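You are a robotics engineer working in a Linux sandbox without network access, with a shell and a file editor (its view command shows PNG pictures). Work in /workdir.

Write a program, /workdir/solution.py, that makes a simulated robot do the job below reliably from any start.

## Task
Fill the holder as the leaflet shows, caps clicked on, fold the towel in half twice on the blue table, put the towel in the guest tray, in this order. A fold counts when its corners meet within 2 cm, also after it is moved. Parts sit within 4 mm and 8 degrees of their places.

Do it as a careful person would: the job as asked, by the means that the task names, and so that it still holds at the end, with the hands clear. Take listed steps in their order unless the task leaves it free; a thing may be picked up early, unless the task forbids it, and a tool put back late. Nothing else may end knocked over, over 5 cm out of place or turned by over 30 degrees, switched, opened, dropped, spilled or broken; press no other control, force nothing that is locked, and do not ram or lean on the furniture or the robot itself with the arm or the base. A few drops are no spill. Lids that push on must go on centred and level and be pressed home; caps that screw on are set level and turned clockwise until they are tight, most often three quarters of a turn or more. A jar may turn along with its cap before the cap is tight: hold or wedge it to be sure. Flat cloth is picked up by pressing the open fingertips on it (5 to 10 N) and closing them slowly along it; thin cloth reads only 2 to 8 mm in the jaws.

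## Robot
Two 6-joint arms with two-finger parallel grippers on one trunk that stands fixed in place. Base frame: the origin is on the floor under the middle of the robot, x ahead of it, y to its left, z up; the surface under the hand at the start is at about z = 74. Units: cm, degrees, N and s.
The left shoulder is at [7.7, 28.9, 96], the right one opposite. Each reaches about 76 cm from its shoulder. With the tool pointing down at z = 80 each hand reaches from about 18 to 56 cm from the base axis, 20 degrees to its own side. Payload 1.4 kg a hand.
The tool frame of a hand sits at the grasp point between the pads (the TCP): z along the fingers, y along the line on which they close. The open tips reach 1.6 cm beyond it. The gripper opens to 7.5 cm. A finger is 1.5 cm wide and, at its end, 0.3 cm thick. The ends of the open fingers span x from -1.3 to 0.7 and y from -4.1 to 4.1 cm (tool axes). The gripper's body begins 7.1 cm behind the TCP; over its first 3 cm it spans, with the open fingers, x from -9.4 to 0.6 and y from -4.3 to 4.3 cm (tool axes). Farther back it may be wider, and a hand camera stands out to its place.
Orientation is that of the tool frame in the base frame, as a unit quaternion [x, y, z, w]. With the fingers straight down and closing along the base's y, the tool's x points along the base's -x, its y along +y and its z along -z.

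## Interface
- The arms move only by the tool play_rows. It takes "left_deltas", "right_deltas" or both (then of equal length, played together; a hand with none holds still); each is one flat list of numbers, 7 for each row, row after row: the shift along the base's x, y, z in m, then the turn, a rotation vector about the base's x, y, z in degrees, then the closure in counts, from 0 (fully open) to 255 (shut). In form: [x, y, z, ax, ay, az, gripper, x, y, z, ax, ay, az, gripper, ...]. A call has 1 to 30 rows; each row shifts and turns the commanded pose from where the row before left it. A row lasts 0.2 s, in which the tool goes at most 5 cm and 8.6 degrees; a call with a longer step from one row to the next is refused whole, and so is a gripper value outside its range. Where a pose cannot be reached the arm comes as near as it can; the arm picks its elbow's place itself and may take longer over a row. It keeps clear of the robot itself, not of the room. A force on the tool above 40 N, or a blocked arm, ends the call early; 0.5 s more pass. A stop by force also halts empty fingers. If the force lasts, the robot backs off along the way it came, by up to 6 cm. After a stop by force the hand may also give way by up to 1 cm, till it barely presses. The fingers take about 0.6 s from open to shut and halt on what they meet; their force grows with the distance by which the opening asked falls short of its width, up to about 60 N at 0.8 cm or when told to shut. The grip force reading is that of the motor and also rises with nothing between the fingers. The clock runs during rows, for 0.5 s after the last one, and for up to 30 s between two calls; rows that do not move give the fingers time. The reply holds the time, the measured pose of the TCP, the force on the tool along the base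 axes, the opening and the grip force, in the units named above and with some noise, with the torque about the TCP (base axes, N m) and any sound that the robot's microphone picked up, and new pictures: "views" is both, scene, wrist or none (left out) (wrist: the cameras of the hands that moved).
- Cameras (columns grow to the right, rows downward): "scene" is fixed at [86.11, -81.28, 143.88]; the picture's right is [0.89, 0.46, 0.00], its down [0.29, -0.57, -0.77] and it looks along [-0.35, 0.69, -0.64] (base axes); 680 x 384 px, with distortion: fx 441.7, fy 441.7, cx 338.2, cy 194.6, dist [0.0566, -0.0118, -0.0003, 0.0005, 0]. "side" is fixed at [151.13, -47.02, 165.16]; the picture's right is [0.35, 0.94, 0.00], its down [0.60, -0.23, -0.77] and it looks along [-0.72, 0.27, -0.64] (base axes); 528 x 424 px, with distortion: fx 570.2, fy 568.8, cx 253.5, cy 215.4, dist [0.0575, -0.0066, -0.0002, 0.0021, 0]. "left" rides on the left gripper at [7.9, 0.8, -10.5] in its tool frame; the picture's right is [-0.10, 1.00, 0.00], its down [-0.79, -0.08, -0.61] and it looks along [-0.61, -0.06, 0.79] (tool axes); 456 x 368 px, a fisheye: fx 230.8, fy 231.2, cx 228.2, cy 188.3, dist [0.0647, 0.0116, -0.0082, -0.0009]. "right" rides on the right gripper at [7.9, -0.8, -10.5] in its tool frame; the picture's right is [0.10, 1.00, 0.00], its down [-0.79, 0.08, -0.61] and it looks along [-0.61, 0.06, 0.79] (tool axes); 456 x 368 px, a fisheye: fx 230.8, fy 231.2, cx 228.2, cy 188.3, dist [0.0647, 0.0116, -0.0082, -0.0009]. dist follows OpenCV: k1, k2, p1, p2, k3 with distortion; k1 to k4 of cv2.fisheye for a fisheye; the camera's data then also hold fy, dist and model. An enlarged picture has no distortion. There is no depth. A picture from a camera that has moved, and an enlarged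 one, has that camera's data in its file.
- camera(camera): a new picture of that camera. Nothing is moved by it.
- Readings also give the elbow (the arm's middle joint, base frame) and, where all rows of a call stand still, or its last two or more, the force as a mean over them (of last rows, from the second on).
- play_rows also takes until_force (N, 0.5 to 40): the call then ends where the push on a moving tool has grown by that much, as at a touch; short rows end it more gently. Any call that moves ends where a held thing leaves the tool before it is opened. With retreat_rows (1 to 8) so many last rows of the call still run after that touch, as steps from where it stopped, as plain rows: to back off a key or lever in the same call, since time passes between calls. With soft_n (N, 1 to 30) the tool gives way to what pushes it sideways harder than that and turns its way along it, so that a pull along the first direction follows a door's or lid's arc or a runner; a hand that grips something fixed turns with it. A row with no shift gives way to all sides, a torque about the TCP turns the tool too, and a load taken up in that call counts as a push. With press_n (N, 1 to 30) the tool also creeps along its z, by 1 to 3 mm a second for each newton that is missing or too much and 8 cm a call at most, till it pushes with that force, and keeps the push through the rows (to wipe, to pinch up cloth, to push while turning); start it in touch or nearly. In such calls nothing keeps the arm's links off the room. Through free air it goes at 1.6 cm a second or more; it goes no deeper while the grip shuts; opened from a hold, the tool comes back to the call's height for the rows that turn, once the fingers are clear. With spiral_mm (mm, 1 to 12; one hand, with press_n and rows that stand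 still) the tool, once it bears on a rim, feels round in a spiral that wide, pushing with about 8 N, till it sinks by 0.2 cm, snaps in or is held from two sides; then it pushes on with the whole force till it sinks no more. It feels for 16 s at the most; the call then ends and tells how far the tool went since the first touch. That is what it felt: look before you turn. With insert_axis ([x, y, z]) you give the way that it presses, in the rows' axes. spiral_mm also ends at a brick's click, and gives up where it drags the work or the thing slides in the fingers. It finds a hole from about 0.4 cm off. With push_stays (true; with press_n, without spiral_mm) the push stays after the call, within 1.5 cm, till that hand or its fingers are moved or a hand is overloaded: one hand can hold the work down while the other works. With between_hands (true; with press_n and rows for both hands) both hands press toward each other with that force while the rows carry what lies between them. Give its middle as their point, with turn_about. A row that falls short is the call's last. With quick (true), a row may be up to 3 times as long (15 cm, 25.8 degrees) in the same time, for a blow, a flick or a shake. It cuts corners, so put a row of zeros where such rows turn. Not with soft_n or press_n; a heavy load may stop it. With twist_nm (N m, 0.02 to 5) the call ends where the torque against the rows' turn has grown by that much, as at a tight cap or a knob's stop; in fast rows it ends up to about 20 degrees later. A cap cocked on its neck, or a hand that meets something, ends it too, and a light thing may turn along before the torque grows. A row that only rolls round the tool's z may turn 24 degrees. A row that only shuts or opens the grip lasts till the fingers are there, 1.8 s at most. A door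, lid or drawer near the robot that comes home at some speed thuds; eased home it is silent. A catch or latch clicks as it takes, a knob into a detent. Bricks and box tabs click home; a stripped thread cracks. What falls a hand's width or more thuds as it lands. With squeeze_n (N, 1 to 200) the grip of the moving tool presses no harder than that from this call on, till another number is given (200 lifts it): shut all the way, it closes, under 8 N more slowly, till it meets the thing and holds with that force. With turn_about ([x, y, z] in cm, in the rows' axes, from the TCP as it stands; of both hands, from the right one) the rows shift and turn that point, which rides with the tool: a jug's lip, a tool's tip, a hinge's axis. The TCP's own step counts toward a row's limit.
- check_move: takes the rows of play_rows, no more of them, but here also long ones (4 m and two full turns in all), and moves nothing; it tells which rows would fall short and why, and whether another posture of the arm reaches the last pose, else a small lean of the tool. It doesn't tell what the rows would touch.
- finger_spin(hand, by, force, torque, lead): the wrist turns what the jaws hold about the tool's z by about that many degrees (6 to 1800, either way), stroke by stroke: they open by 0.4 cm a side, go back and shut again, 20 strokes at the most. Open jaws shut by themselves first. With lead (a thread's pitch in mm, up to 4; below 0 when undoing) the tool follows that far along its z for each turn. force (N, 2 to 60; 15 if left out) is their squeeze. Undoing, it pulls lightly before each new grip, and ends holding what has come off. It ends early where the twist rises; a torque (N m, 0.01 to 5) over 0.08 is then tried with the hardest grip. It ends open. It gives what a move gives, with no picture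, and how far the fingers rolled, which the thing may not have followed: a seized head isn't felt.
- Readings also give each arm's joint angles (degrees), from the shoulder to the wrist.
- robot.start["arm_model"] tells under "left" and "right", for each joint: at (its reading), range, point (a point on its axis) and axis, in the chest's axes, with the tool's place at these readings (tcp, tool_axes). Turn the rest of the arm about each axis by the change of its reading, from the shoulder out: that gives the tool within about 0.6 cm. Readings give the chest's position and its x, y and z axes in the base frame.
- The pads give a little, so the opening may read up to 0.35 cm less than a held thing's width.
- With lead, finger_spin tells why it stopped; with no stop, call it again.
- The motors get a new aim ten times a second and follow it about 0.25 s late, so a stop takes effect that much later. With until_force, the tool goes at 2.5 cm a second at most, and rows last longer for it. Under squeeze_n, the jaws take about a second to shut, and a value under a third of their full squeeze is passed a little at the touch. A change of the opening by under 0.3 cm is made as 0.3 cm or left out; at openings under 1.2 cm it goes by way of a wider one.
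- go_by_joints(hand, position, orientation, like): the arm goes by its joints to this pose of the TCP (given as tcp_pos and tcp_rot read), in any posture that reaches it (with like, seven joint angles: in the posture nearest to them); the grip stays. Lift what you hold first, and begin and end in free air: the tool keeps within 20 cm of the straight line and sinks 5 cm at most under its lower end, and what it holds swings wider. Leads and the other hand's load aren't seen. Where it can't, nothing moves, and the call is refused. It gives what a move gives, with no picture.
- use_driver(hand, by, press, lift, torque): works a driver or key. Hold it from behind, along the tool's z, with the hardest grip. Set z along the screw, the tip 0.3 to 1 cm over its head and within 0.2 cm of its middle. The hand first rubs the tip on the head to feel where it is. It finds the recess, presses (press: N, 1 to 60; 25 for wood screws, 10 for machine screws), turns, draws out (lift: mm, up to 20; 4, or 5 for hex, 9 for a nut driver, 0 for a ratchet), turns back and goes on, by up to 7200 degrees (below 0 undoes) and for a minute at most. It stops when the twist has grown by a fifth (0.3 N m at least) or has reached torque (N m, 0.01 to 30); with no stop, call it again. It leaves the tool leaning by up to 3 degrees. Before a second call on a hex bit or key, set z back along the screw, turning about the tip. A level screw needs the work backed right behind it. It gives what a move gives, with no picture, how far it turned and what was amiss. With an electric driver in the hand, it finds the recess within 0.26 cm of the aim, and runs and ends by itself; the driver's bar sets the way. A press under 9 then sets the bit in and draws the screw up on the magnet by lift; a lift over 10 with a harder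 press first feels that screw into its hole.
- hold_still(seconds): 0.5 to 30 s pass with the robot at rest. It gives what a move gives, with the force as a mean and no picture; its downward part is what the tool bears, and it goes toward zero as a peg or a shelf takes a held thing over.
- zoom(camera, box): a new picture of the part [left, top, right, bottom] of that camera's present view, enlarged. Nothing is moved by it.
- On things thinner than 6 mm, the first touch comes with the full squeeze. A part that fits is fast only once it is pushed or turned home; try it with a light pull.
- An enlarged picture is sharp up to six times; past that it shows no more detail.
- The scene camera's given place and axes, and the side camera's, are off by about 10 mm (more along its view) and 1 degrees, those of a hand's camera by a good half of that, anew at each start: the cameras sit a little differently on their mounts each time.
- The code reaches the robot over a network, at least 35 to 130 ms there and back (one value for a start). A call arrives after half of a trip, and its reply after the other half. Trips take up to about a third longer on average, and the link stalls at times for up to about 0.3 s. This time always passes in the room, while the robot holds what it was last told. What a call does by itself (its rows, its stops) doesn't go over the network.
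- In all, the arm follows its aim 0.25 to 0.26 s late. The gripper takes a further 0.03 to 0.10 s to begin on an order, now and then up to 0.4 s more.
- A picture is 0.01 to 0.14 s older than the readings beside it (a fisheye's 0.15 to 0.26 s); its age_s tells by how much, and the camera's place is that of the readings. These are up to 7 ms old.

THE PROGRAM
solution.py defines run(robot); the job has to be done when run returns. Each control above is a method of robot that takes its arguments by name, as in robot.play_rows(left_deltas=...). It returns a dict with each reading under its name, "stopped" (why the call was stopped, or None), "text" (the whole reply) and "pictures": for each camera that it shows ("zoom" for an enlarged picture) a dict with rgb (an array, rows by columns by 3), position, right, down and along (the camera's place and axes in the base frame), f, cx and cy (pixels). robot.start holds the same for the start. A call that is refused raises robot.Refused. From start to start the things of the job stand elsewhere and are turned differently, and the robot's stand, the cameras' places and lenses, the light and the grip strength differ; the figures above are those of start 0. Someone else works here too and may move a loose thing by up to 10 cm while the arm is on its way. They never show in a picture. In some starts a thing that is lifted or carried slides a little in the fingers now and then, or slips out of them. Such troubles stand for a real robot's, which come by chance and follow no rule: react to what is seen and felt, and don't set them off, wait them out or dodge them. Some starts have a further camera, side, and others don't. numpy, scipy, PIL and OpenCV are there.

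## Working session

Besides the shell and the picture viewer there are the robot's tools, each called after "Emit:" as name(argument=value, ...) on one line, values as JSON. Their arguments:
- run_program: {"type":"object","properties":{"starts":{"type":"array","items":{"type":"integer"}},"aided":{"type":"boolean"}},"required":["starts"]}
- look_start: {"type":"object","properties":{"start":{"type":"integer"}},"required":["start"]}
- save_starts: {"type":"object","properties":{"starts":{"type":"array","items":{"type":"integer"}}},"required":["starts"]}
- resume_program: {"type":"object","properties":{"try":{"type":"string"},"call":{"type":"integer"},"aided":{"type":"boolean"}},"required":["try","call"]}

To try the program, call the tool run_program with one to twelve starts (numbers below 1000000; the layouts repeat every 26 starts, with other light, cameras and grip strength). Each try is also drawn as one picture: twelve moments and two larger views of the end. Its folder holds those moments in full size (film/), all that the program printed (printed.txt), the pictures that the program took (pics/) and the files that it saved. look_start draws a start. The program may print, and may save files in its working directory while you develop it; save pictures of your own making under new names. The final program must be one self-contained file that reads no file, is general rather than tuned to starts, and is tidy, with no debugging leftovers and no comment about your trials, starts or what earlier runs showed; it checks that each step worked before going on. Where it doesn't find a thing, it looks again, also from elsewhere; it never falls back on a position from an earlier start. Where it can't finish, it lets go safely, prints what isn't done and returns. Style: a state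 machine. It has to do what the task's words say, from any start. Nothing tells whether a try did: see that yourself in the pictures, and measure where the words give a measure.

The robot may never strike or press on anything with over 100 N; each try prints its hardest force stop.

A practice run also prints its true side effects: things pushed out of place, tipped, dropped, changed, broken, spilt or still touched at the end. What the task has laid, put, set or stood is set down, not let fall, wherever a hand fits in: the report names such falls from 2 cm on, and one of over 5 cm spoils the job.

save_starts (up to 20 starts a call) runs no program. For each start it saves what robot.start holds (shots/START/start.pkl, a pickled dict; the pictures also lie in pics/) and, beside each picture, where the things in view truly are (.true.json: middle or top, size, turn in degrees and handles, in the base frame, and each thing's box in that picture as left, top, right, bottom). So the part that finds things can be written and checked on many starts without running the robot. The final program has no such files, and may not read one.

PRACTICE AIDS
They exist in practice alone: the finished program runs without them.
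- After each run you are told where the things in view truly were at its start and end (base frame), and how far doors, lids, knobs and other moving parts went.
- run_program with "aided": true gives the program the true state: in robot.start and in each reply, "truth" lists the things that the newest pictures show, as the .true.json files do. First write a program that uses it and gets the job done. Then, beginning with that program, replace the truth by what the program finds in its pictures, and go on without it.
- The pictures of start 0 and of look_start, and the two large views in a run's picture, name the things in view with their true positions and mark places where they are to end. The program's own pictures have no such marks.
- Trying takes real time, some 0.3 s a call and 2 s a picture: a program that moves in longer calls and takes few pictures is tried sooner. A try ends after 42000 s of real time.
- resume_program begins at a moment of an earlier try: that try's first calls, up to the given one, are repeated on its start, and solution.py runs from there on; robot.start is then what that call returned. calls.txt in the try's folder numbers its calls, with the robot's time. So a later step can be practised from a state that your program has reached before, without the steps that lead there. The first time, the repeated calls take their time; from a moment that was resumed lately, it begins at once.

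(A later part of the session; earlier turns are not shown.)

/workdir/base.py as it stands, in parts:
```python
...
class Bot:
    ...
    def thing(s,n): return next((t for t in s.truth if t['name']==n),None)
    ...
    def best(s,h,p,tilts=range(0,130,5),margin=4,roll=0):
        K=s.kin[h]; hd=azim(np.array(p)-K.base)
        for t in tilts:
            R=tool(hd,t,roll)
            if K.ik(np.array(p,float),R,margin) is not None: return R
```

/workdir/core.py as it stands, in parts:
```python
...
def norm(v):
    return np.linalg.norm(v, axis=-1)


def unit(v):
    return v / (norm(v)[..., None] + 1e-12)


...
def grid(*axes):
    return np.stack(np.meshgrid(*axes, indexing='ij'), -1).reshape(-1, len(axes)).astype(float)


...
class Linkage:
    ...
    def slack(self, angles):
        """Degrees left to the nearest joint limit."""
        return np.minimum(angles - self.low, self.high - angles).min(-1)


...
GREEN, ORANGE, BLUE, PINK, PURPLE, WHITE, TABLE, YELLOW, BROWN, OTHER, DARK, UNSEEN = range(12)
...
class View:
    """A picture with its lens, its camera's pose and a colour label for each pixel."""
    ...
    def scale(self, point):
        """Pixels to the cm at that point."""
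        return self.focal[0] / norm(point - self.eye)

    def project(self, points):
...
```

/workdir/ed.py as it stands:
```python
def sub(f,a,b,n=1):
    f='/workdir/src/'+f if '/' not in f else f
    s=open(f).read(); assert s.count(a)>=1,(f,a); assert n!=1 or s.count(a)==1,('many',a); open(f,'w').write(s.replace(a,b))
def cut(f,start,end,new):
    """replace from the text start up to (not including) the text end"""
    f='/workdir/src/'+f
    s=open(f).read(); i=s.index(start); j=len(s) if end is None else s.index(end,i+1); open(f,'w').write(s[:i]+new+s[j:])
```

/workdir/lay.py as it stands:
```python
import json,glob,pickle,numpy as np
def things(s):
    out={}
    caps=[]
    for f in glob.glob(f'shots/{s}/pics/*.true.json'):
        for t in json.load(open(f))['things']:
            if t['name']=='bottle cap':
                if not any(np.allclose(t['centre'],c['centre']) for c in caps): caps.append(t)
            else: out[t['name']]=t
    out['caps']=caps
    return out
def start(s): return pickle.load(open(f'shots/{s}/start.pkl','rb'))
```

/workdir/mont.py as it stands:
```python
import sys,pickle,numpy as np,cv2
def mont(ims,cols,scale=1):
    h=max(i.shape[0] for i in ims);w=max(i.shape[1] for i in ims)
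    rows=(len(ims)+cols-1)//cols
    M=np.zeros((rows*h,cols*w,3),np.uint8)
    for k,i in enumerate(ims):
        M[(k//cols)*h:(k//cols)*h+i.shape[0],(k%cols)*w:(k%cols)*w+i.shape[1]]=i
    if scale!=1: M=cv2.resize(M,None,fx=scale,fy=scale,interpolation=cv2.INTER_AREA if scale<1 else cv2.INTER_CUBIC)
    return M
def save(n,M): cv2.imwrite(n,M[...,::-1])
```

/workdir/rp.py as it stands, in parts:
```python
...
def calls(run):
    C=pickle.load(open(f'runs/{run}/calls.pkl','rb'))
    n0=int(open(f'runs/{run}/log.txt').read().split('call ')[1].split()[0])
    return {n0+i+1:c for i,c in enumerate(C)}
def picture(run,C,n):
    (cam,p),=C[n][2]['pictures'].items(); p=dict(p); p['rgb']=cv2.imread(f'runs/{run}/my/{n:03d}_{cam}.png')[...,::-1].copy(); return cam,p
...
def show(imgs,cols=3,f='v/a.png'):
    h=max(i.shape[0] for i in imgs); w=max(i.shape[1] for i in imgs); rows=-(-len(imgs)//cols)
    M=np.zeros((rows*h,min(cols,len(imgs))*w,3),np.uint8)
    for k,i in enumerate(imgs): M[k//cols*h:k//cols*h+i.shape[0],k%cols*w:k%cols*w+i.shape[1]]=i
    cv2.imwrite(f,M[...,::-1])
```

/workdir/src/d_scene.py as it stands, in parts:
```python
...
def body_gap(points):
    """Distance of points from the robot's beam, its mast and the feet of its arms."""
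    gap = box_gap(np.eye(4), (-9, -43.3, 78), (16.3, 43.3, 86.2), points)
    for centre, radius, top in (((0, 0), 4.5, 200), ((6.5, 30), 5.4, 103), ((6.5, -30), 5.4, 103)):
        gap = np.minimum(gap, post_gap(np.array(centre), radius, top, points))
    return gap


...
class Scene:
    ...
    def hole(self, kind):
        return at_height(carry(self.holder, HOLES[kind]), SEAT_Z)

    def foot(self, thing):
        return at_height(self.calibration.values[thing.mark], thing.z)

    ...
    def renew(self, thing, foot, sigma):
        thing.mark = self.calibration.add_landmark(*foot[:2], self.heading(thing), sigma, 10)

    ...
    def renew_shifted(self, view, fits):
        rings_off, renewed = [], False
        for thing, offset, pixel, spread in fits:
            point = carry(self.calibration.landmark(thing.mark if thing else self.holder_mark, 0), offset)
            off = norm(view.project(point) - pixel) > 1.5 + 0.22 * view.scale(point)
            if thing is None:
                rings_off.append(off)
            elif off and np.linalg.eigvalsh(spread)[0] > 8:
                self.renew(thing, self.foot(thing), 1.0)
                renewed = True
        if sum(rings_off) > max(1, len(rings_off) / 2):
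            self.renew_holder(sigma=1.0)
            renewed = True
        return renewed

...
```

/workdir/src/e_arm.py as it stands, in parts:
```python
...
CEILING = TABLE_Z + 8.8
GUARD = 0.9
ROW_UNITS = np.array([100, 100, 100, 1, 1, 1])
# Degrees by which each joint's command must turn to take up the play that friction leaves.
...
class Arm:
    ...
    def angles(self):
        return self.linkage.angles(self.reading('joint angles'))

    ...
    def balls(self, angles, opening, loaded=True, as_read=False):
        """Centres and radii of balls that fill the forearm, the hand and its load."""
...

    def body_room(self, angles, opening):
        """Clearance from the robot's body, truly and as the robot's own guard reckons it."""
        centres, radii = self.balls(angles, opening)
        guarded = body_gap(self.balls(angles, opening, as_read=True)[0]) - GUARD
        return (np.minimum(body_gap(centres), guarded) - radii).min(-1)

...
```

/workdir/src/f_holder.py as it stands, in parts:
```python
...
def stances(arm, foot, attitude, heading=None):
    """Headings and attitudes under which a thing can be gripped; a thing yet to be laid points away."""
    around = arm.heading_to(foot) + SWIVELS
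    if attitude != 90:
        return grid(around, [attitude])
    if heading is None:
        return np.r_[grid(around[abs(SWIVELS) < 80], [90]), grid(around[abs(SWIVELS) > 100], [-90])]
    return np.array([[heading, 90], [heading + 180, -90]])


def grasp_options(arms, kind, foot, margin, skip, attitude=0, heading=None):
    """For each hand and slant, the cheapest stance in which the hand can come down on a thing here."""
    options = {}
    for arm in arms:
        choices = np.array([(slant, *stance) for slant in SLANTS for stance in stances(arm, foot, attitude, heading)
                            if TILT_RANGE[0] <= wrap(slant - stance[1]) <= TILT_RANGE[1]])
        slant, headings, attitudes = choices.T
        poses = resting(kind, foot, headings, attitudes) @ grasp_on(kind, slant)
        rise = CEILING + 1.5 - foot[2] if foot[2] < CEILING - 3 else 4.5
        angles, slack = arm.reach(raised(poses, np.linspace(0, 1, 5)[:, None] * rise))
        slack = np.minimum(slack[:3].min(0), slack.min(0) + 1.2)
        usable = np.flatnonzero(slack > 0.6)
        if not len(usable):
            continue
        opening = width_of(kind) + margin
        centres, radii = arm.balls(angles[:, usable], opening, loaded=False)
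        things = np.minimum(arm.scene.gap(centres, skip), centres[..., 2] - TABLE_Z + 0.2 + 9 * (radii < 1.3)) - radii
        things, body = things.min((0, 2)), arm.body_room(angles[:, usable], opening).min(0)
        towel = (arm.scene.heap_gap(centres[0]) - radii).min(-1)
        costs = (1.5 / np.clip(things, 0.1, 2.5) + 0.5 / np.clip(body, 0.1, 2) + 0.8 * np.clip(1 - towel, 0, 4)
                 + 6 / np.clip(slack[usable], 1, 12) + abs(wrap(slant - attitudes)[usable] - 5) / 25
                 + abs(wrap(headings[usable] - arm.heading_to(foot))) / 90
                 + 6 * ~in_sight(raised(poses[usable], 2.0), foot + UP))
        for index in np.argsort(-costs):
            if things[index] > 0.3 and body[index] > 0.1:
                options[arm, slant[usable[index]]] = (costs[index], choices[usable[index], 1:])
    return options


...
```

```bash
cd /workdir && cat > e1.py <<'E'
from ed import *
sub('e_arm.py','''    def body_room(self, angles, opening):
        """Clearance from the robot's body, truly and as the robot's own guard reckons it."""
        centres, radii = self.balls(angles, opening)
        guarded = body_gap(self.balls(angles, opening, as_read=True)[0]) - GUARD
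''','''    def body_room(self, angles, opening, guard=0.9):
        """Clearance from the robot's body, truly and as the robot's own guard reckons it."""
        centres, radii = self.balls(angles, opening)
        guarded = body_gap(self.balls(angles, opening, as_read=True)[0]) - guard
''')
sub('e_arm.py','GUARD = 0.9\n','')
sub('f_holder.py','''        things, body = things.min((0, 2)), arm.body_room(angles[:, usable], opening).min(0)
''','''        things = things.min((0, 2))
        body, least = (arm.body_room(angles[:, usable], opening, guard).min(0) for guard in (0.9, 0.2))
''')
sub('f_holder.py','''        costs = (1.5 / np.clip(things, 0.1, 2.5) + 0.5 / np.clip(body, 0.1, 2) + 0.8 * np.clip(1 - towel, 0, 4)
                 + 6 / np.clip(slack[usable], 1, 12)''','''        costs = (1.5 / np.clip(things, 0.1, 2.5) + 0.5 / np.clip(body, 0.1, 2) + 12 * np.clip(0.1 - body, 0, 1)
                 + 0.8 * np.clip(1 - towel, 0, 4)
                 + 6 / np.clip(slack[usable], 1, 12)''')
sub('f_holder.py',"things[index] > 0.3 and body[index] > 0.1","things[index] > 0.3 and least[index] > 0.1")
sub('f_holder.py','''    if attitude != 90:
        return grid(around, [attitude])''','''    if attitude != 90:
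        return grid(np.r_[around, 0, 90 * arm.linkage.side], [attitude])''')
sub('d_scene.py','''            elif off and np.linalg.eigvalsh(spread)[0] > 8:
                self.renew(thing, self.foot(thing), 1.0)
                renewed = True
''','''            elif thing.seated and norm(self.foot(thing) - self.hole(thing.kind)) > 0.7:
                self.renew(thing, self.hole(thing.kind), 0.2)
                renewed = True
            elif off and np.linalg.eigvalsh(spread)[0] > 8:
                self.renew(thing, self.foot(thing), 0.25 if thing.seated else 1.0)
                renewed = True
''')
E
python e1.py && python build.py dev.py && cat > resume.txt <<'E'
023_start4/snap/186.pkl
023_start18/snap/112.pkl
E
ls runs | tail -30
```

```text
017_start8
017_start9
018_start12
018_start13
018_start14
018_start15
018_start16
018_start17
018_start18
018_start19
018_start20
018_start21
018_start22
018_start23
019_start20
020_start23
021_start12
022_start19
023_start0
023_start11
023_start16
023_start18
023_start24
023_start25
023_start29
023_start38
023_start4
023_start45
023_start7
023_start8
```

Emit:
resume_program(try="023_start4", call=186, aided=true)

```text
start 4: the program ran to its end; ended at 281 s after 23 calls; force stops 0; side effects: none; picture: runs/024_start4/film.png
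truly, at the start (base frame, cm): mini shampoo bottle middle [34.3, 53.0, 77.6], turned -91.0 degrees; mini hair oil bottle middle [24.2, 27.5, 77.6], turned 127.0 degrees; mini body wash bottle middle [24.8, 61.6, 77.6], turned 143.0 degrees; mini lotion bottle middle [17.9, 60.2, 77.6], turned -6.0 degrees; talc shaker middle [36.6, 66.9, 77.3], turned 11.0 degrees; bottle cap middle [5.5, 45.2, 74.8], turned -90.0 degrees; bottle cap middle [24.7, 36.7, 74.8], turned 48.0 degrees; bottle cap middle [31.8, 47.9, 74.8], turned -61.0 degrees; bottle cap middle [23.6, 46.9, 74.8], turned -168.0 degrees; towel middle [40.3, 22.2, 76.1], its own corners [[35.9, 29.8, 74.3], [38.6, 17.0, 74.3], [37.1, 15.2, 76.9], [43.8, 34.2, 74.3]], 24% lying open; blue table top [50.2, 40.3, 74.0], turned -45.0 degrees; tray top [65.7, 8.3, 74.5], turned -51.0 degrees; bottle holder middle [49.1, 39.2, 75.2], turned -45.0 degrees
truly, at the end (base frame, cm): mini shampoo bottle middle [41.2, 47.0, 78.4], turned -46.0 degrees; mini hair oil bottle middle [45.1, 43.1, 78.4], turned -147.0 degrees; mini body wash bottle middle [49.0, 39.2, 78.4], turned 52.0 degrees; mini lotion bottle middle [53.1, 35.3, 78.4], turned -66.0 degrees; talc shaker middle [57.1, 31.2, 78.1], turned -37.0 degrees; bottle cap middle [41.2, 47.0, 81.9], turned -63.0 degrees; bottle cap middle [45.1, 43.1, 81.9], turned 17.0 degrees; bottle cap middle [49.0, 39.2, 81.9], turned -98.0 degrees; bottle cap middle [53.1, 35.3, 81.9], turned -159.0 degrees; towel middle [40.3, 22.2, 76.1], its own corners [[35.9, 29.8, 74.3], [38.6, 17.0, 74.3], [37.1, 15.2, 76.9], [43.8, 34.2, 74.3]], 24% lying open; blue table top [50.2, 40.3, 74.0], turned -45.0 degrees; tray top [65.7, 8.3, 74.5], turned -51.0 degrees; bottle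 holder middle [49.1, 39.2, 75.2], turned -45.0 degrees; leaflet middle [68.2, 43.8, 87.3], turned -42.0 degrees
['there is no way to grip the things that are left', 'there is no way to grip the things that are left', 'there is no way to grip the things that are left', 'there is no way to grip the things that are left', 'there is no way to grip the things that are left', 'there is no way to grip the things that are left', 'there is no way to grip the things that are left', 'there is no way to grip the things that are left'] ['talc', 'lotion+', 'body wash+', 'hair oil+', 'shampoo+']
```

Emit:
resume_program(try="023_start18", call=112, aided=true)

```text
start 18: the program ran to its end; ended at 305 s after 111 calls; force stops 0; side effects: none; picture: runs/025_start18/film.png
truly, at the start (base frame, cm): mini shampoo bottle middle [40.0, 35.9, 77.6], turned -53.0 degrees; mini hair oil bottle middle [18.2, 33.6, 77.6], turned 150.0 degrees; mini body wash bottle middle [32.5, 33.8, 77.6], turned -35.0 degrees; mini lotion bottle middle [32.7, 43.8, 77.6], turned 28.0 degrees; talc shaker middle [23.7, 18.9, 77.3], turned 108.0 degrees; bottle cap middle [54.5, 48.9, 74.8], turned -144.0 degrees; bottle cap middle [35.9, 27.9, 74.8], turned -83.0 degrees; bottle cap middle [43.9, 27.7, 74.8], turned 75.0 degrees; bottle cap middle [29.4, 20.6, 74.8], turned -170.0 degrees; towel middle [34.2, -0.6, 76.3], its own corners [[34.0, 9.2, 74.3], [30.2, -4.1, 74.3], [30.7, -13.4, 77.0], [42.0, 9.0, 74.3]], 22% lying open; blue table top [49.0, 8.0, 74.0], turned -90.0 degrees; tray top [36.7, -27.9, 74.5], turned -117.0 degrees; guest tray middle [36.7, -27.9, 75.4], turned -117.0 degrees; bottle holder middle [47.5, 8.0, 75.2], turned -90.0 degrees
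truly, at the end (base frame, cm): mini shampoo bottle middle [47.4, 19.1, 78.4], turned -71.0 degrees; mini hair oil bottle middle [47.4, 13.6, 78.4], turned -120.0 degrees; mini body wash bottle middle [47.4, 8.1, 78.4], turned -131.0 degrees; mini lotion bottle middle [47.4, 2.5, 78.4], turned -64.0 degrees; talc shaker middle [47.5, -3.3, 78.1], turned 70.0 degrees; bottle cap middle [47.4, 19.1, 81.9], turned 180.0 degrees; bottle cap middle [47.4, 2.5, 81.9], turned -113.0 degrees; bottle cap middle [47.4, 8.1, 81.9], turned 51.0 degrees; bottle cap middle [47.4, 13.6, 81.9], turned -155.0 degrees; towel middle [34.2, -0.6, 76.3], its own corners [[34.0, 9.2, 74.3], [30.2, -4.1, 74.3], [30.7, -13.4, 77.0], [42.0, 9.0, 74.3]], 22% lying open; blue table top [49.0, 8.0, 74.0], turned -90.0 degrees; tray top [36.7, -27.9, 74.5], turned -117.0 degrees; bottle holder middle [47.5, 8.0, 75.2], turned -90.0 degrees; leaflet middle [68.3, 17.6, 87.3], turned -81.0 degrees; guest tray middle [36.7, -27.9, 75.4], turned -117.0 degrees
['there is no way to grip the things that are left', 'there is no way to grip the things that are left', 'there is no way to grip the things that are left', 'there is no way to grip the things that are left', 'there is no way to grip the things that are left', 'there is no way to grip the things that are left', 'there is no way to grip the things that are left', 'there is no way to grip the things that are left'] ['talc', 'lotion+', 'body wash+', 'shampoo+', 'hair oil+']
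```

```bash
cd /workdir && cat tw.py | head -80; cat map.py | head -50; ls runs | head -40 | tr '\n' ' '; python - <<'E'
import json,glob
f=sorted(glob.glob('/workdir/shots/0/pics/*.true.json'))[0]
for t in json.load(open(f))['things']:
    if 'towel' in t['name'] or 'tray' in t['name'] or 'table' in t['name']: print(t)
E
```

```text
from base import *
import os
def fixed(B):
    n=int(os.getcwd().split('start')[-1])
    B.fixed={k:B.pic(k) for k in ('scene','side')}
NS=[0]
def snap(B,c=None,rad=26,cams=('scene','side')):
    for k in cams:
        tw=B.thing('towel'); cc=np.array(tw['centre']) if c is None else np.array(c,float)
        cam=B.zoomat(k,cc,rad); im=cam.rgb.copy(); tw=B.thing('towel')
        for j,uv in enumerate(cam.proj(np.array(tw['own_corners']))):
            cv2.putText(im,str(j),tuple(int(x) for x in uv+[-4,4]),0,.5,(255,0,0),2)
        cv2.imwrite('o%02d%s.png'%(NS[0],k[:2]),im[...,::-1])
    print('snap',NS[0],'t',B.r.get('time_s'),'real',round(time.time()-T0),tw['own_corners'],tw['top_z'],tw['lies_open']); NS[0]+=1
    return np.array(tw['own_corners'])
T0=time.time()
def both(B,tg,step=3,turn=7,**k):
    n=max(len(B.line(h,[t],step,turn)) for h,t in tg.items())
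    return B.play({h:B.line(h,[t],n=n) for h,t in tg.items()},**k)
def pinch(B,h,p,R,opening=4.5,press=6,top=81):
    p=np.array([p[0],p[1],top])
    B.jmove(h,p+[0,0,4],R); B.shut(h,255*(1-opening/7.5)); B.move(h,p,R); B.move(h,[p[0],p[1],77.5],R)
    B.move(h,[p[0],p[1],74],R,until_force=5); B.show(h,'touch')
    g=B.grip[h]
    B.play({h:[[0]*6+[x] for x in np.linspace(g,255,9)[1:]]},press_n=press); B.show(h,'shut')
from lay import *
from base import *
from mont import *
N=['mini shampoo bottle','mini hair oil bottle','mini body wash bottle','mini lotion bottle','talc shaker']
COL=[(0,160,60),(255,140,0),(40,100,255),(255,100,170),(150,60,220)]
ims=[]
for s in range(26):
    T=things(s); k=2.2; im=np.full((220,330,3),40,np.uint8)
    P=lambda p:(int(165-p[1]*k),int(210-p[0]*k))
    def rect(c,sz,yaw,col,f=False):
        pts=np.array([P(np.array(c[:2])+rz(yaw)[:2,:2]@[a*sz[0]/2,b*sz[1]/2]) for a,b in((1,1),(1,-1),(-1,-1),(-1,1))])
        cv2.fillPoly(im,[pts],col) if f else cv2.polylines(im,[pts],True,col)
    t=T['blue table']; rect(t['top'],t['size'],t['yaw'],(60,80,110),True)
    h=T.get('bottle holder') or dict(centre=[*T['blue table']['top'][:2],75],size=[28.6,6],yaw=T['blue table']['yaw']); rect(h['centre'],h['size'],h['yaw'],(230,230,230),True)
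    t=T['tray']; rect(t['top'],[20,27],t['yaw'],(150,90,50),True)
    cv2.fillPoly(im,[np.array([P(c) for c in T['towel']['corners']])],(220,190,40))
    [cv2.circle(im,P(T[n]['centre']),4,c,-1) for n,c in zip(N,COL) if n in T]
    for c in T['caps']: cv2.circle(im,P(c['centre']),3,(255,255,255),-1)
    for i,c in enumerate(COL): cv2.circle(im,P(np.array(h['centre'])+(i-2)*5.6*rz(h['yaw'])[:,0]),4,c,1)
    for y in(30,-30):
        cv2.circle(im,P([6,y]),3,(255,0,0),-1); cv2.circle(im,P([6,y]),int(67*k),(120,120,120),1); cv2.circle(im,P([6,y]),int(48*k),(90,90,90),1)
    rect([3,0],[20,90],0,(0,0,0))
    cv2.putText(im,str(s),(3,16),0,.6,(255,255,0),2); ims.append(im)
save('v/a.png',mont(ims,5))
003_start0 004_start0 005_start9 006_start9 007_start9 008_start9 009_start0 009_start1 009_start18 009_start6 010_start18 011_start9 012_start9 013_start18 013_start9 014_start0 014_start18 015_start18 016_start0 016_start1 016_start10 016_start11 016_start2 016_start3 016_start4 016_start5 016_start6 016_start7 016_start8 016_start9 017_start0 017_start1 017_start10 017_start11 017_start2 017_start3 017_start4 017_start5 017_start6 017_start7 {'name': 'towel', 'centre': [53.1, -16.4, 76.1], 'corners': [[41.0, -14.9, 74.4], [58.6, -23.6, 76.5], [64.4, -20.8, 74.6], [46.2, -5.3, 74.3]], 'top_z': 81.0, 'own_corners': [[44.6, -13.7, 74.3], [55.3, -21.4, 74.3], [56.1, -24.1, 77.1], [46.2, -5.3, 74.3]], 'lies_open': 0.24, 'box': [59, 155, 142, 253]}
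{'name': 'blue table', 'top': [64.3, 4.9, 74.0], 'size': [139.0, 71.0], 'yaw': -45.0}
{'name': 'tray', 'top': [75.0, -30.8, 74.5], 'size': [19.0, 26.0], 'yaw': -31.0}
```

View /workdir/runs/025_start18/film.png

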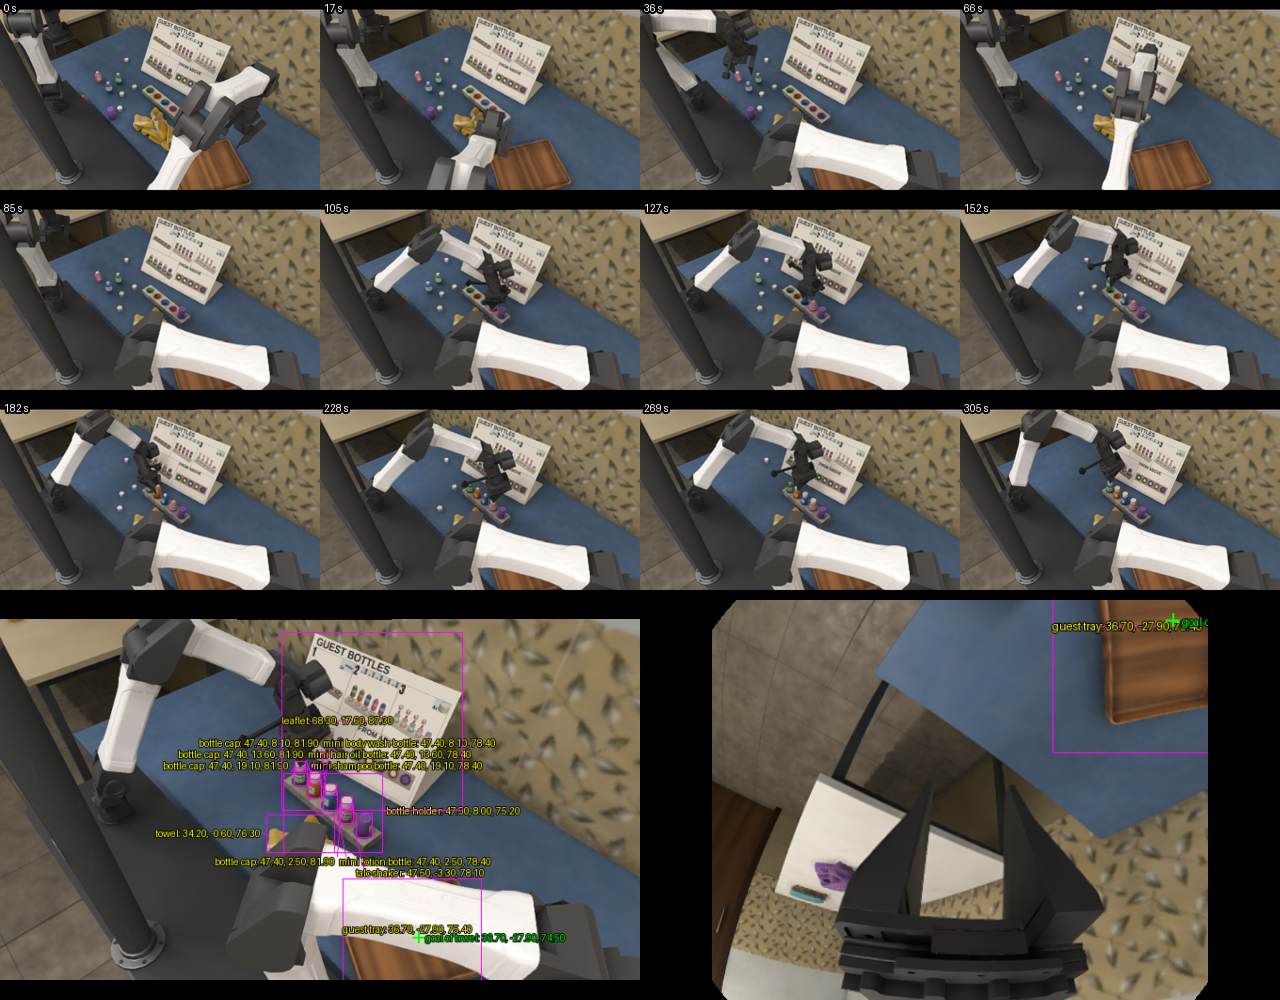

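```bash
cd /workdir && python map.py && python - <<'E'
import lay,numpy as np
for s in range(26):
    T=lay.things(s); p=lay.start(s)['pictures']
    t=T['blue table']; print(s,t['top'][:2],t['yaw'],'towel',T['towel']['centre'][:2],'tray',T['tray']['top'][:2],T['tray']['yaw'],'scene',np.round(p['scene']['position']),'side',np.round(p['side']['position']) if 'side' in p else None)
E
```

```text
0 [64.3, 4.9] -45.0 towel [53.1, -16.4] tray [75.0, -30.8] -31.0 scene [ 86. -81. 144.] side [151. -47. 165.]
1 [59.0, -2.0] -90.0 towel [38.3, -8.0] tray [43.5, -34.5] -79.0 scene [ 20. -74. 142.] side [ -5.  94. 157.]
2 [59.0, 18.0] -90.0 towel [43.0, 13.5] tray [45.3, -10.5] -93.0 scene [ 27.  74. 166.] side [ 78.  89. 194.]
3 [64.0, -7.0] -90.0 towel [46.9, -14.5] tray [48.2, -42.3] -119.0 scene [  9.  37. 172.] side [ 74.  49. 172.]
4 [50.2, 40.3] -45.0 towel [40.3, 22.2] tray [65.7, 8.3] -51.0 scene [ 71. -32. 154.] side [ 35.  87. 159.]
5 [59.0, -12.0] -90.0 towel [39.8, -16.1] tray [48.1, -41.3] -102.0 scene [ 22.  58. 164.] side [ 81.  77. 190.]
6 [59.0, -12.0] -90.0 towel [44.4, -16.5] tray [49.1, -52.2] -106.0 scene [ 63.  51. 173.] side [ -9.  38. 173.]
7 [64.3, 26.2] -45.0 towel [52.0, 6.1] tray [75.7, -10.7] -36.0 scene [ 68. -55. 155.] side [116.   1. 155.]
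8 [54.4, -14.9] -135.0 towel [35.0, -3.3] tray [23.7, -28.8] -148.0 scene [ 64.  69. 153.] side [ 87. 121. 202.]
9 [64.0, 3.0] -90.0 towel [44.9, -0.2] tray [49.3, -31.7] -68.0 scene [ 24.  58. 167.] side [ 89.  45. 167.]
10 [59.0, -2.0] -90.0 towel [45.5, -6.1] tray [50.7, -39.1] -67.0 scene [ 67.  75. 143.] side [  1. -88. 143.]
11 [60.8, 15.6] -45.0 towel [50.9, -0.7] tray [74.5, -20.1] -36.0 scene [ 84. -52. 163.] side [  77. -115.  215.]
12 [59.0, -12.0] -90.0 towel [40.3, -18.8] tray [55.1, -38.5] -92.0 scene [ 17.  57. 168.] side [ 73.  76. 145.]
13 [59.0, -2.0] -90.0 towel [43.6, -4.3] tray [44.9, -40.8] -78.0 scene [ 34. -91. 138.] side [ 82.  39. 172.]
14 [64.3, 12.0] -45.0 towel [55.9, -8.3] tray [74.2, -25.5] -43.0 scene [ 84. -46. 163.] side [139. -53. 222.]
15 [57.3, 12.0] -45.0 towel [50.1, -5.7] tray [72.4, -21.5] -36.0 scene [ 67. -71. 154.] side [109.  -6. 159.]
16 [64.3, 4.9] -45.0 towel [57.3, -15.8] tray [76.8, -30.0] -45.0 scene [ 64. -87. 143.] side [  79. -149.  182.]
17 [57.3, 12.0] -45.0 towel [45.2, -6.6] tray [72.6, -26.6] -19.0 scene [ 69. -84. 143.] side [141. -62. 163.]
18 [49.0, 8.0] -90.0 towel [34.2, -0.6] tray [36.7, -27.9] -117.0 scene [ -9. -48. 163.] side [ 69.  59. 163.]
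19 [54.0, -7.0] -90.0 towel [36.4, -15.7] tray [39.1, -34.6] -94.0 scene [ 78.  61. 150.] side [  5.  15. 217.]
20 [59.0, -2.0] -90.0 towel [34.4, -8.2] tray [56.3, -43.2] -105.0 scene [ 71.  69. 162.] side [  2. -23. 221.]
21 [54.0, -7.0] -90.0 towel [32.6, -11.8] tray [43.6, -44.2] -92.0 scene [ 71.  33. 169.] side [ 17. -19. 185.]
22 [49.0, -2.0] -90.0 towel [33.7, -10.0] tray [44.0, -30.3] -91.0 scene [  3. 107. 159.] side [-26. 199. 167.]
23 [59.0, 8.0] -90.0 towel [36.0, 3.6] tray [54.6, -32.6] -109.0 scene [ 29.  90. 145.] side [  53. -113.  164.]
24 [49.0, -2.0] -90.0 towel [34.3, 1.1] tray [35.8, -34.6] -117.0 scene [ 71. 101. 151.] side [ -3.  77. 109.]
25 [54.0, -7.0] -90.0 towel [38.0, -12.3] tray [43.2, -39.3] -121.0 scene [ 74.  61. 159.] side [  2.  -3. 221.]
```

View /workdir/v/a.png

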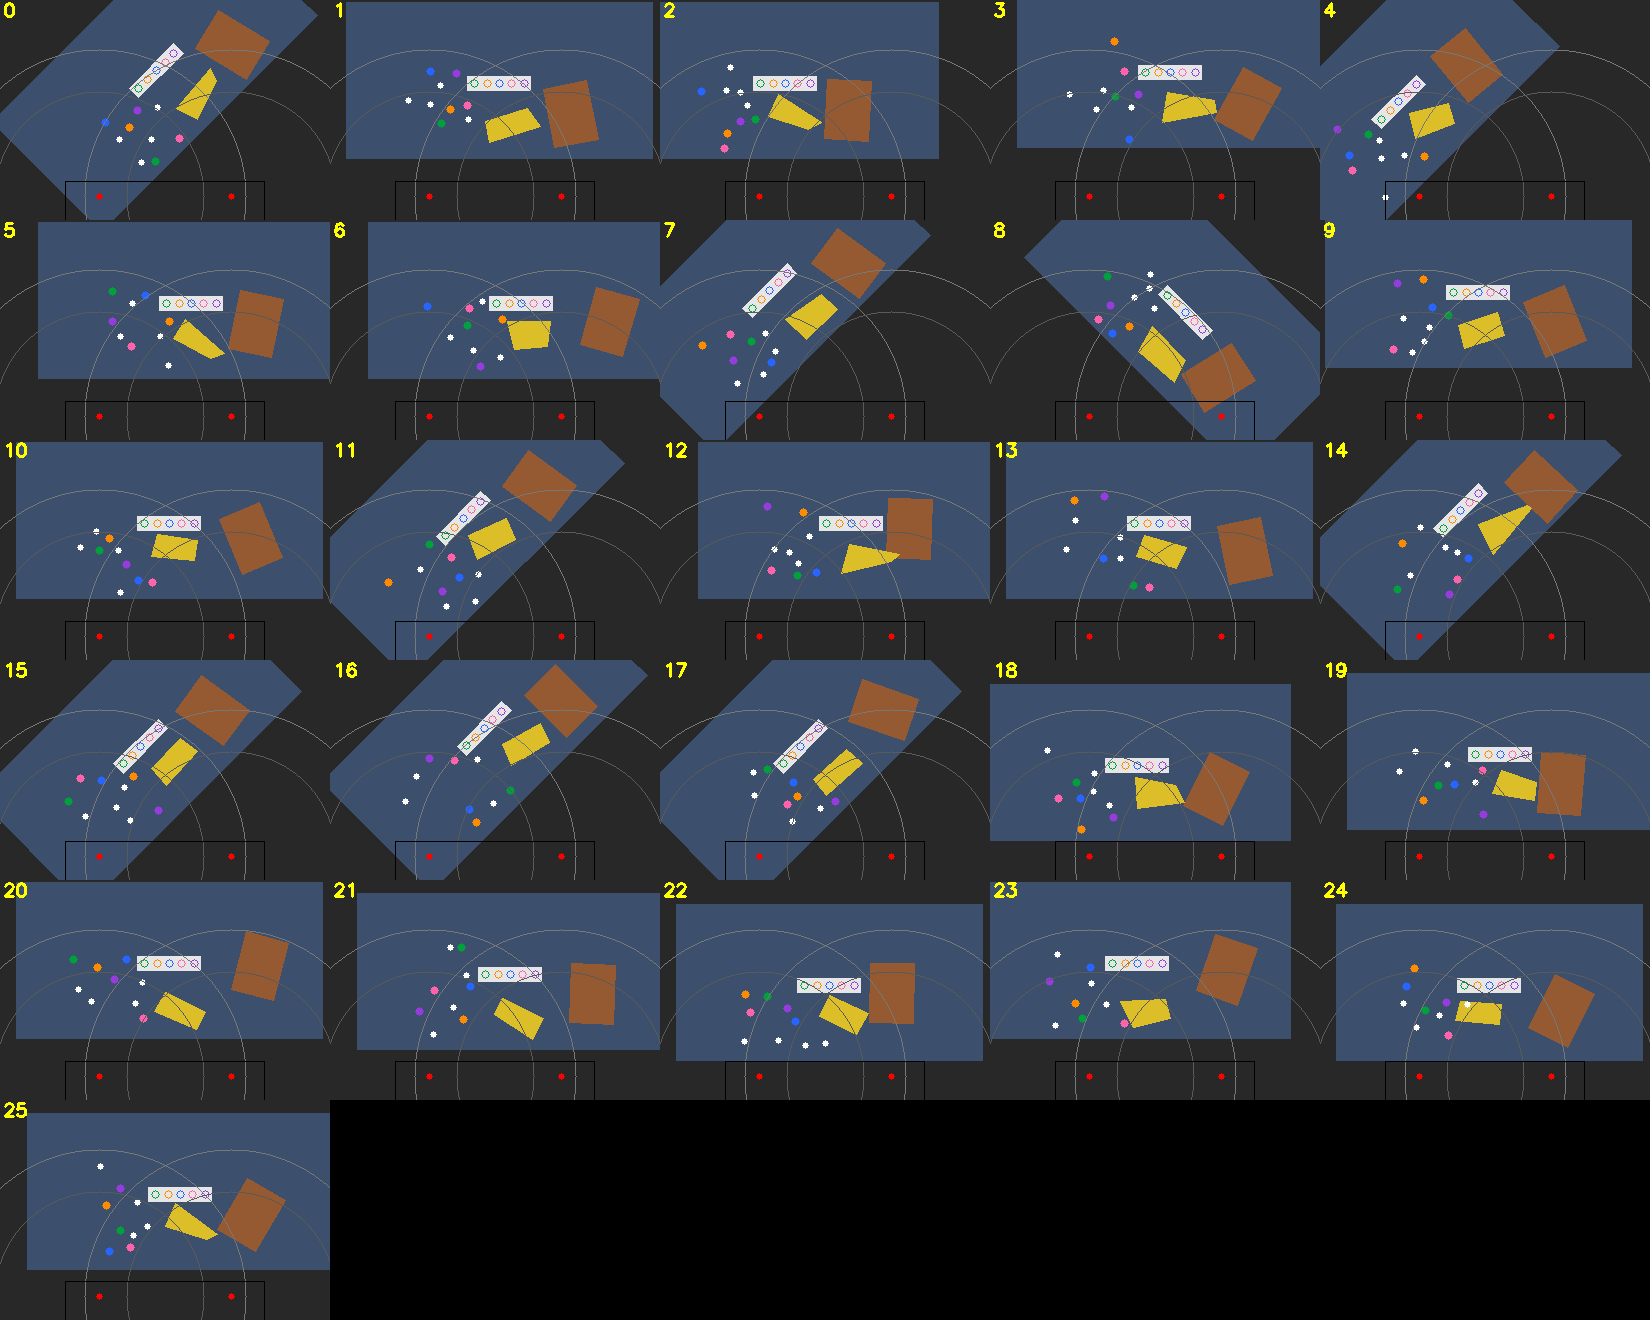

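```bash
cd /workdir && for r in 005_start9 006_start9 007_start9 008_start9 011_start9 012_start9 013_start9; do echo $r $(ls runs/$r | grep -c '^o'); grep -h "^snap" runs/$r/printed.txt | cut -c1-170; done; cat vw.py; python vw.py 8 0.5 'runs/00[5-8]_start9/o*si.png'
```

```text
005_start9 0
006_start9 4
007_start9 6
snap 0 t 29.4 real 65 [[40.8, 1.0, 76.3], [42.7, -16.5, 74.3], [42.3, 6.1, 74.3], [38.2, 23.3, 80.6]] 80.6 0.38
snap 1 t 44.0 real 111 [[43.4, 10.3, 81.2], [43.0, -16.5, 101.5], [42.6, -5.3, 84.2], [37.6, 20.9, 103.2]] 105.1 0.2
snap 2 t 52.5 real 139 [[46.3, 9.4, 74.3], [33.3, -20.0, 74.4], [46.3, -6.7, 74.3], [27.9, 19.5, 74.3]] 76.4 0.57
008_start9 5
snap 0 t 76.2 real 230 [[49.7, 17.9, 89.9], [44.1, 6.5, 74.7], [50.9, 13.8, 77.5], [46.1, 19.3, 101.4]] 108.4 0.17
snap 1 t 82.1 real 259 [[50.5, 20.0, 74.7], [43.5, 6.7, 74.7], [52.2, 14.2, 74.3], [34.3, 21.7, 74.3]] 81.8 0.28
snap 2 t 87.6 real 271 [[50.7, 20.0, 74.7], [43.5, 6.7, 74.7], [52.2, 14.2, 74.3], [34.6, 21.9, 74.3]] 81.9 0.29
011_start9 0
012_start9 0
013_start9 0
import sys,glob
from mont import *
cols=int(sys.argv[1]); sc=float(sys.argv[2]); f=[x for a in sys.argv[3:] for x in sorted(glob.glob(a))]
ims=[]
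for x in f:
    i=cv2.imread(x)[...,::-1].copy(); cv2.putText(i,x.split('/')[-1][:-4],(3,16),0,.55,(255,255,0),2); ims.append(i)
save('v/a.png',mont(ims,cols,sc)); print(len(f))
6
```

View /workdir/v/a.png

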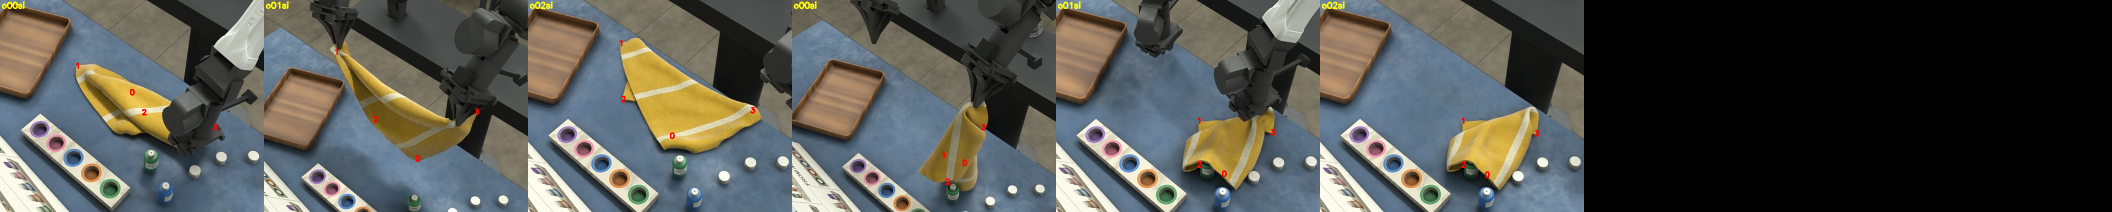

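```bash
cd /workdir && cat > s24.py <<'E'
from rp import *
ims=[]
for s in (0,3,4,7,8,11,12,16,18,19,24,25):
    run='023_start%d'%{3:29,12:38,19:45}.get(s,s); C=calls(run); T=lay.things(s)['towel']; P=np.array(T['centre']); best=[]
    for n in C:
        if C[n][0]=='camera' and n<60:
            cam,p=picture(run,C,n); v=View(p); px=v.project(P)
            if (px>60).all() and (px<v.size-60).all():
                best.append(((v.labels==YELLOW).sum()/v.scale(P)**2*unit(v.eye-P)[2],n,v))
    _,n,v=max(best,key=lambda b:b[0]); px=v.project(P); r=int(17*v.scale(P)); x,y=px.astype(int)
    im=np.clip(v.image,0,255).astype(np.uint8)
    for j,c in enumerate(v.project(np.array(T['own_corners']))): cv2.putText(im,str(j),tuple((c+[-3,3]).astype(int).tolist()),0,.4,(255,0,0),1)
    im=cv2.resize(np.pad(im,((r,r),(r,r),(0,0)))[y:y+2*r,x:x+2*r],(330,330)); cv2.putText(im,str(s),(2,14),0,.5,(255,255,0)); ims.append(im)
    c=np.array(T['own_corners']); print(s,[round(norm(c[i]-c[j]),1) for i in range(4) for j in range(i)],T['top_z'])
show(ims,4)
E
python s24.py
```

```text
0 [13.2, 15.8, 4.0, 8.6, 18.5, 21.4] 81.0
3 [13.2, 22.7, 9.6, 6.9, 16.3, 25.0] 81.5
4 [13.1, 14.9, 3.5, 9.0, 18.0, 20.3] 81.1
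7 [13.3, 18.2, 5.2, 7.4, 17.3, 21.9] 81.1
8 [13.4, 23.3, 9.9, 6.8, 17.7, 27.2] 80.9
11 [13.3, 17.6, 5.8, 8.7, 17.8, 21.9] 81.7
12 [13.1, 25.2, 13.6, 7.1, 15.8, 24.9] 81.2
16 [13.5, 17.4, 5.3, 7.7, 17.3, 21.1] 81.8
18 [13.8, 23.0, 9.7, 8.0, 17.6, 25.2] 82.4
19 [14.0, 12.0, 6.2, 8.6, 17.9, 16.9] 81.1
24 [13.9, 15.2, 3.3, 6.1, 17.3, 19.0] 81.3
25 [13.1, 14.4, 3.1, 8.9, 18.3, 20.1] 81.2
```

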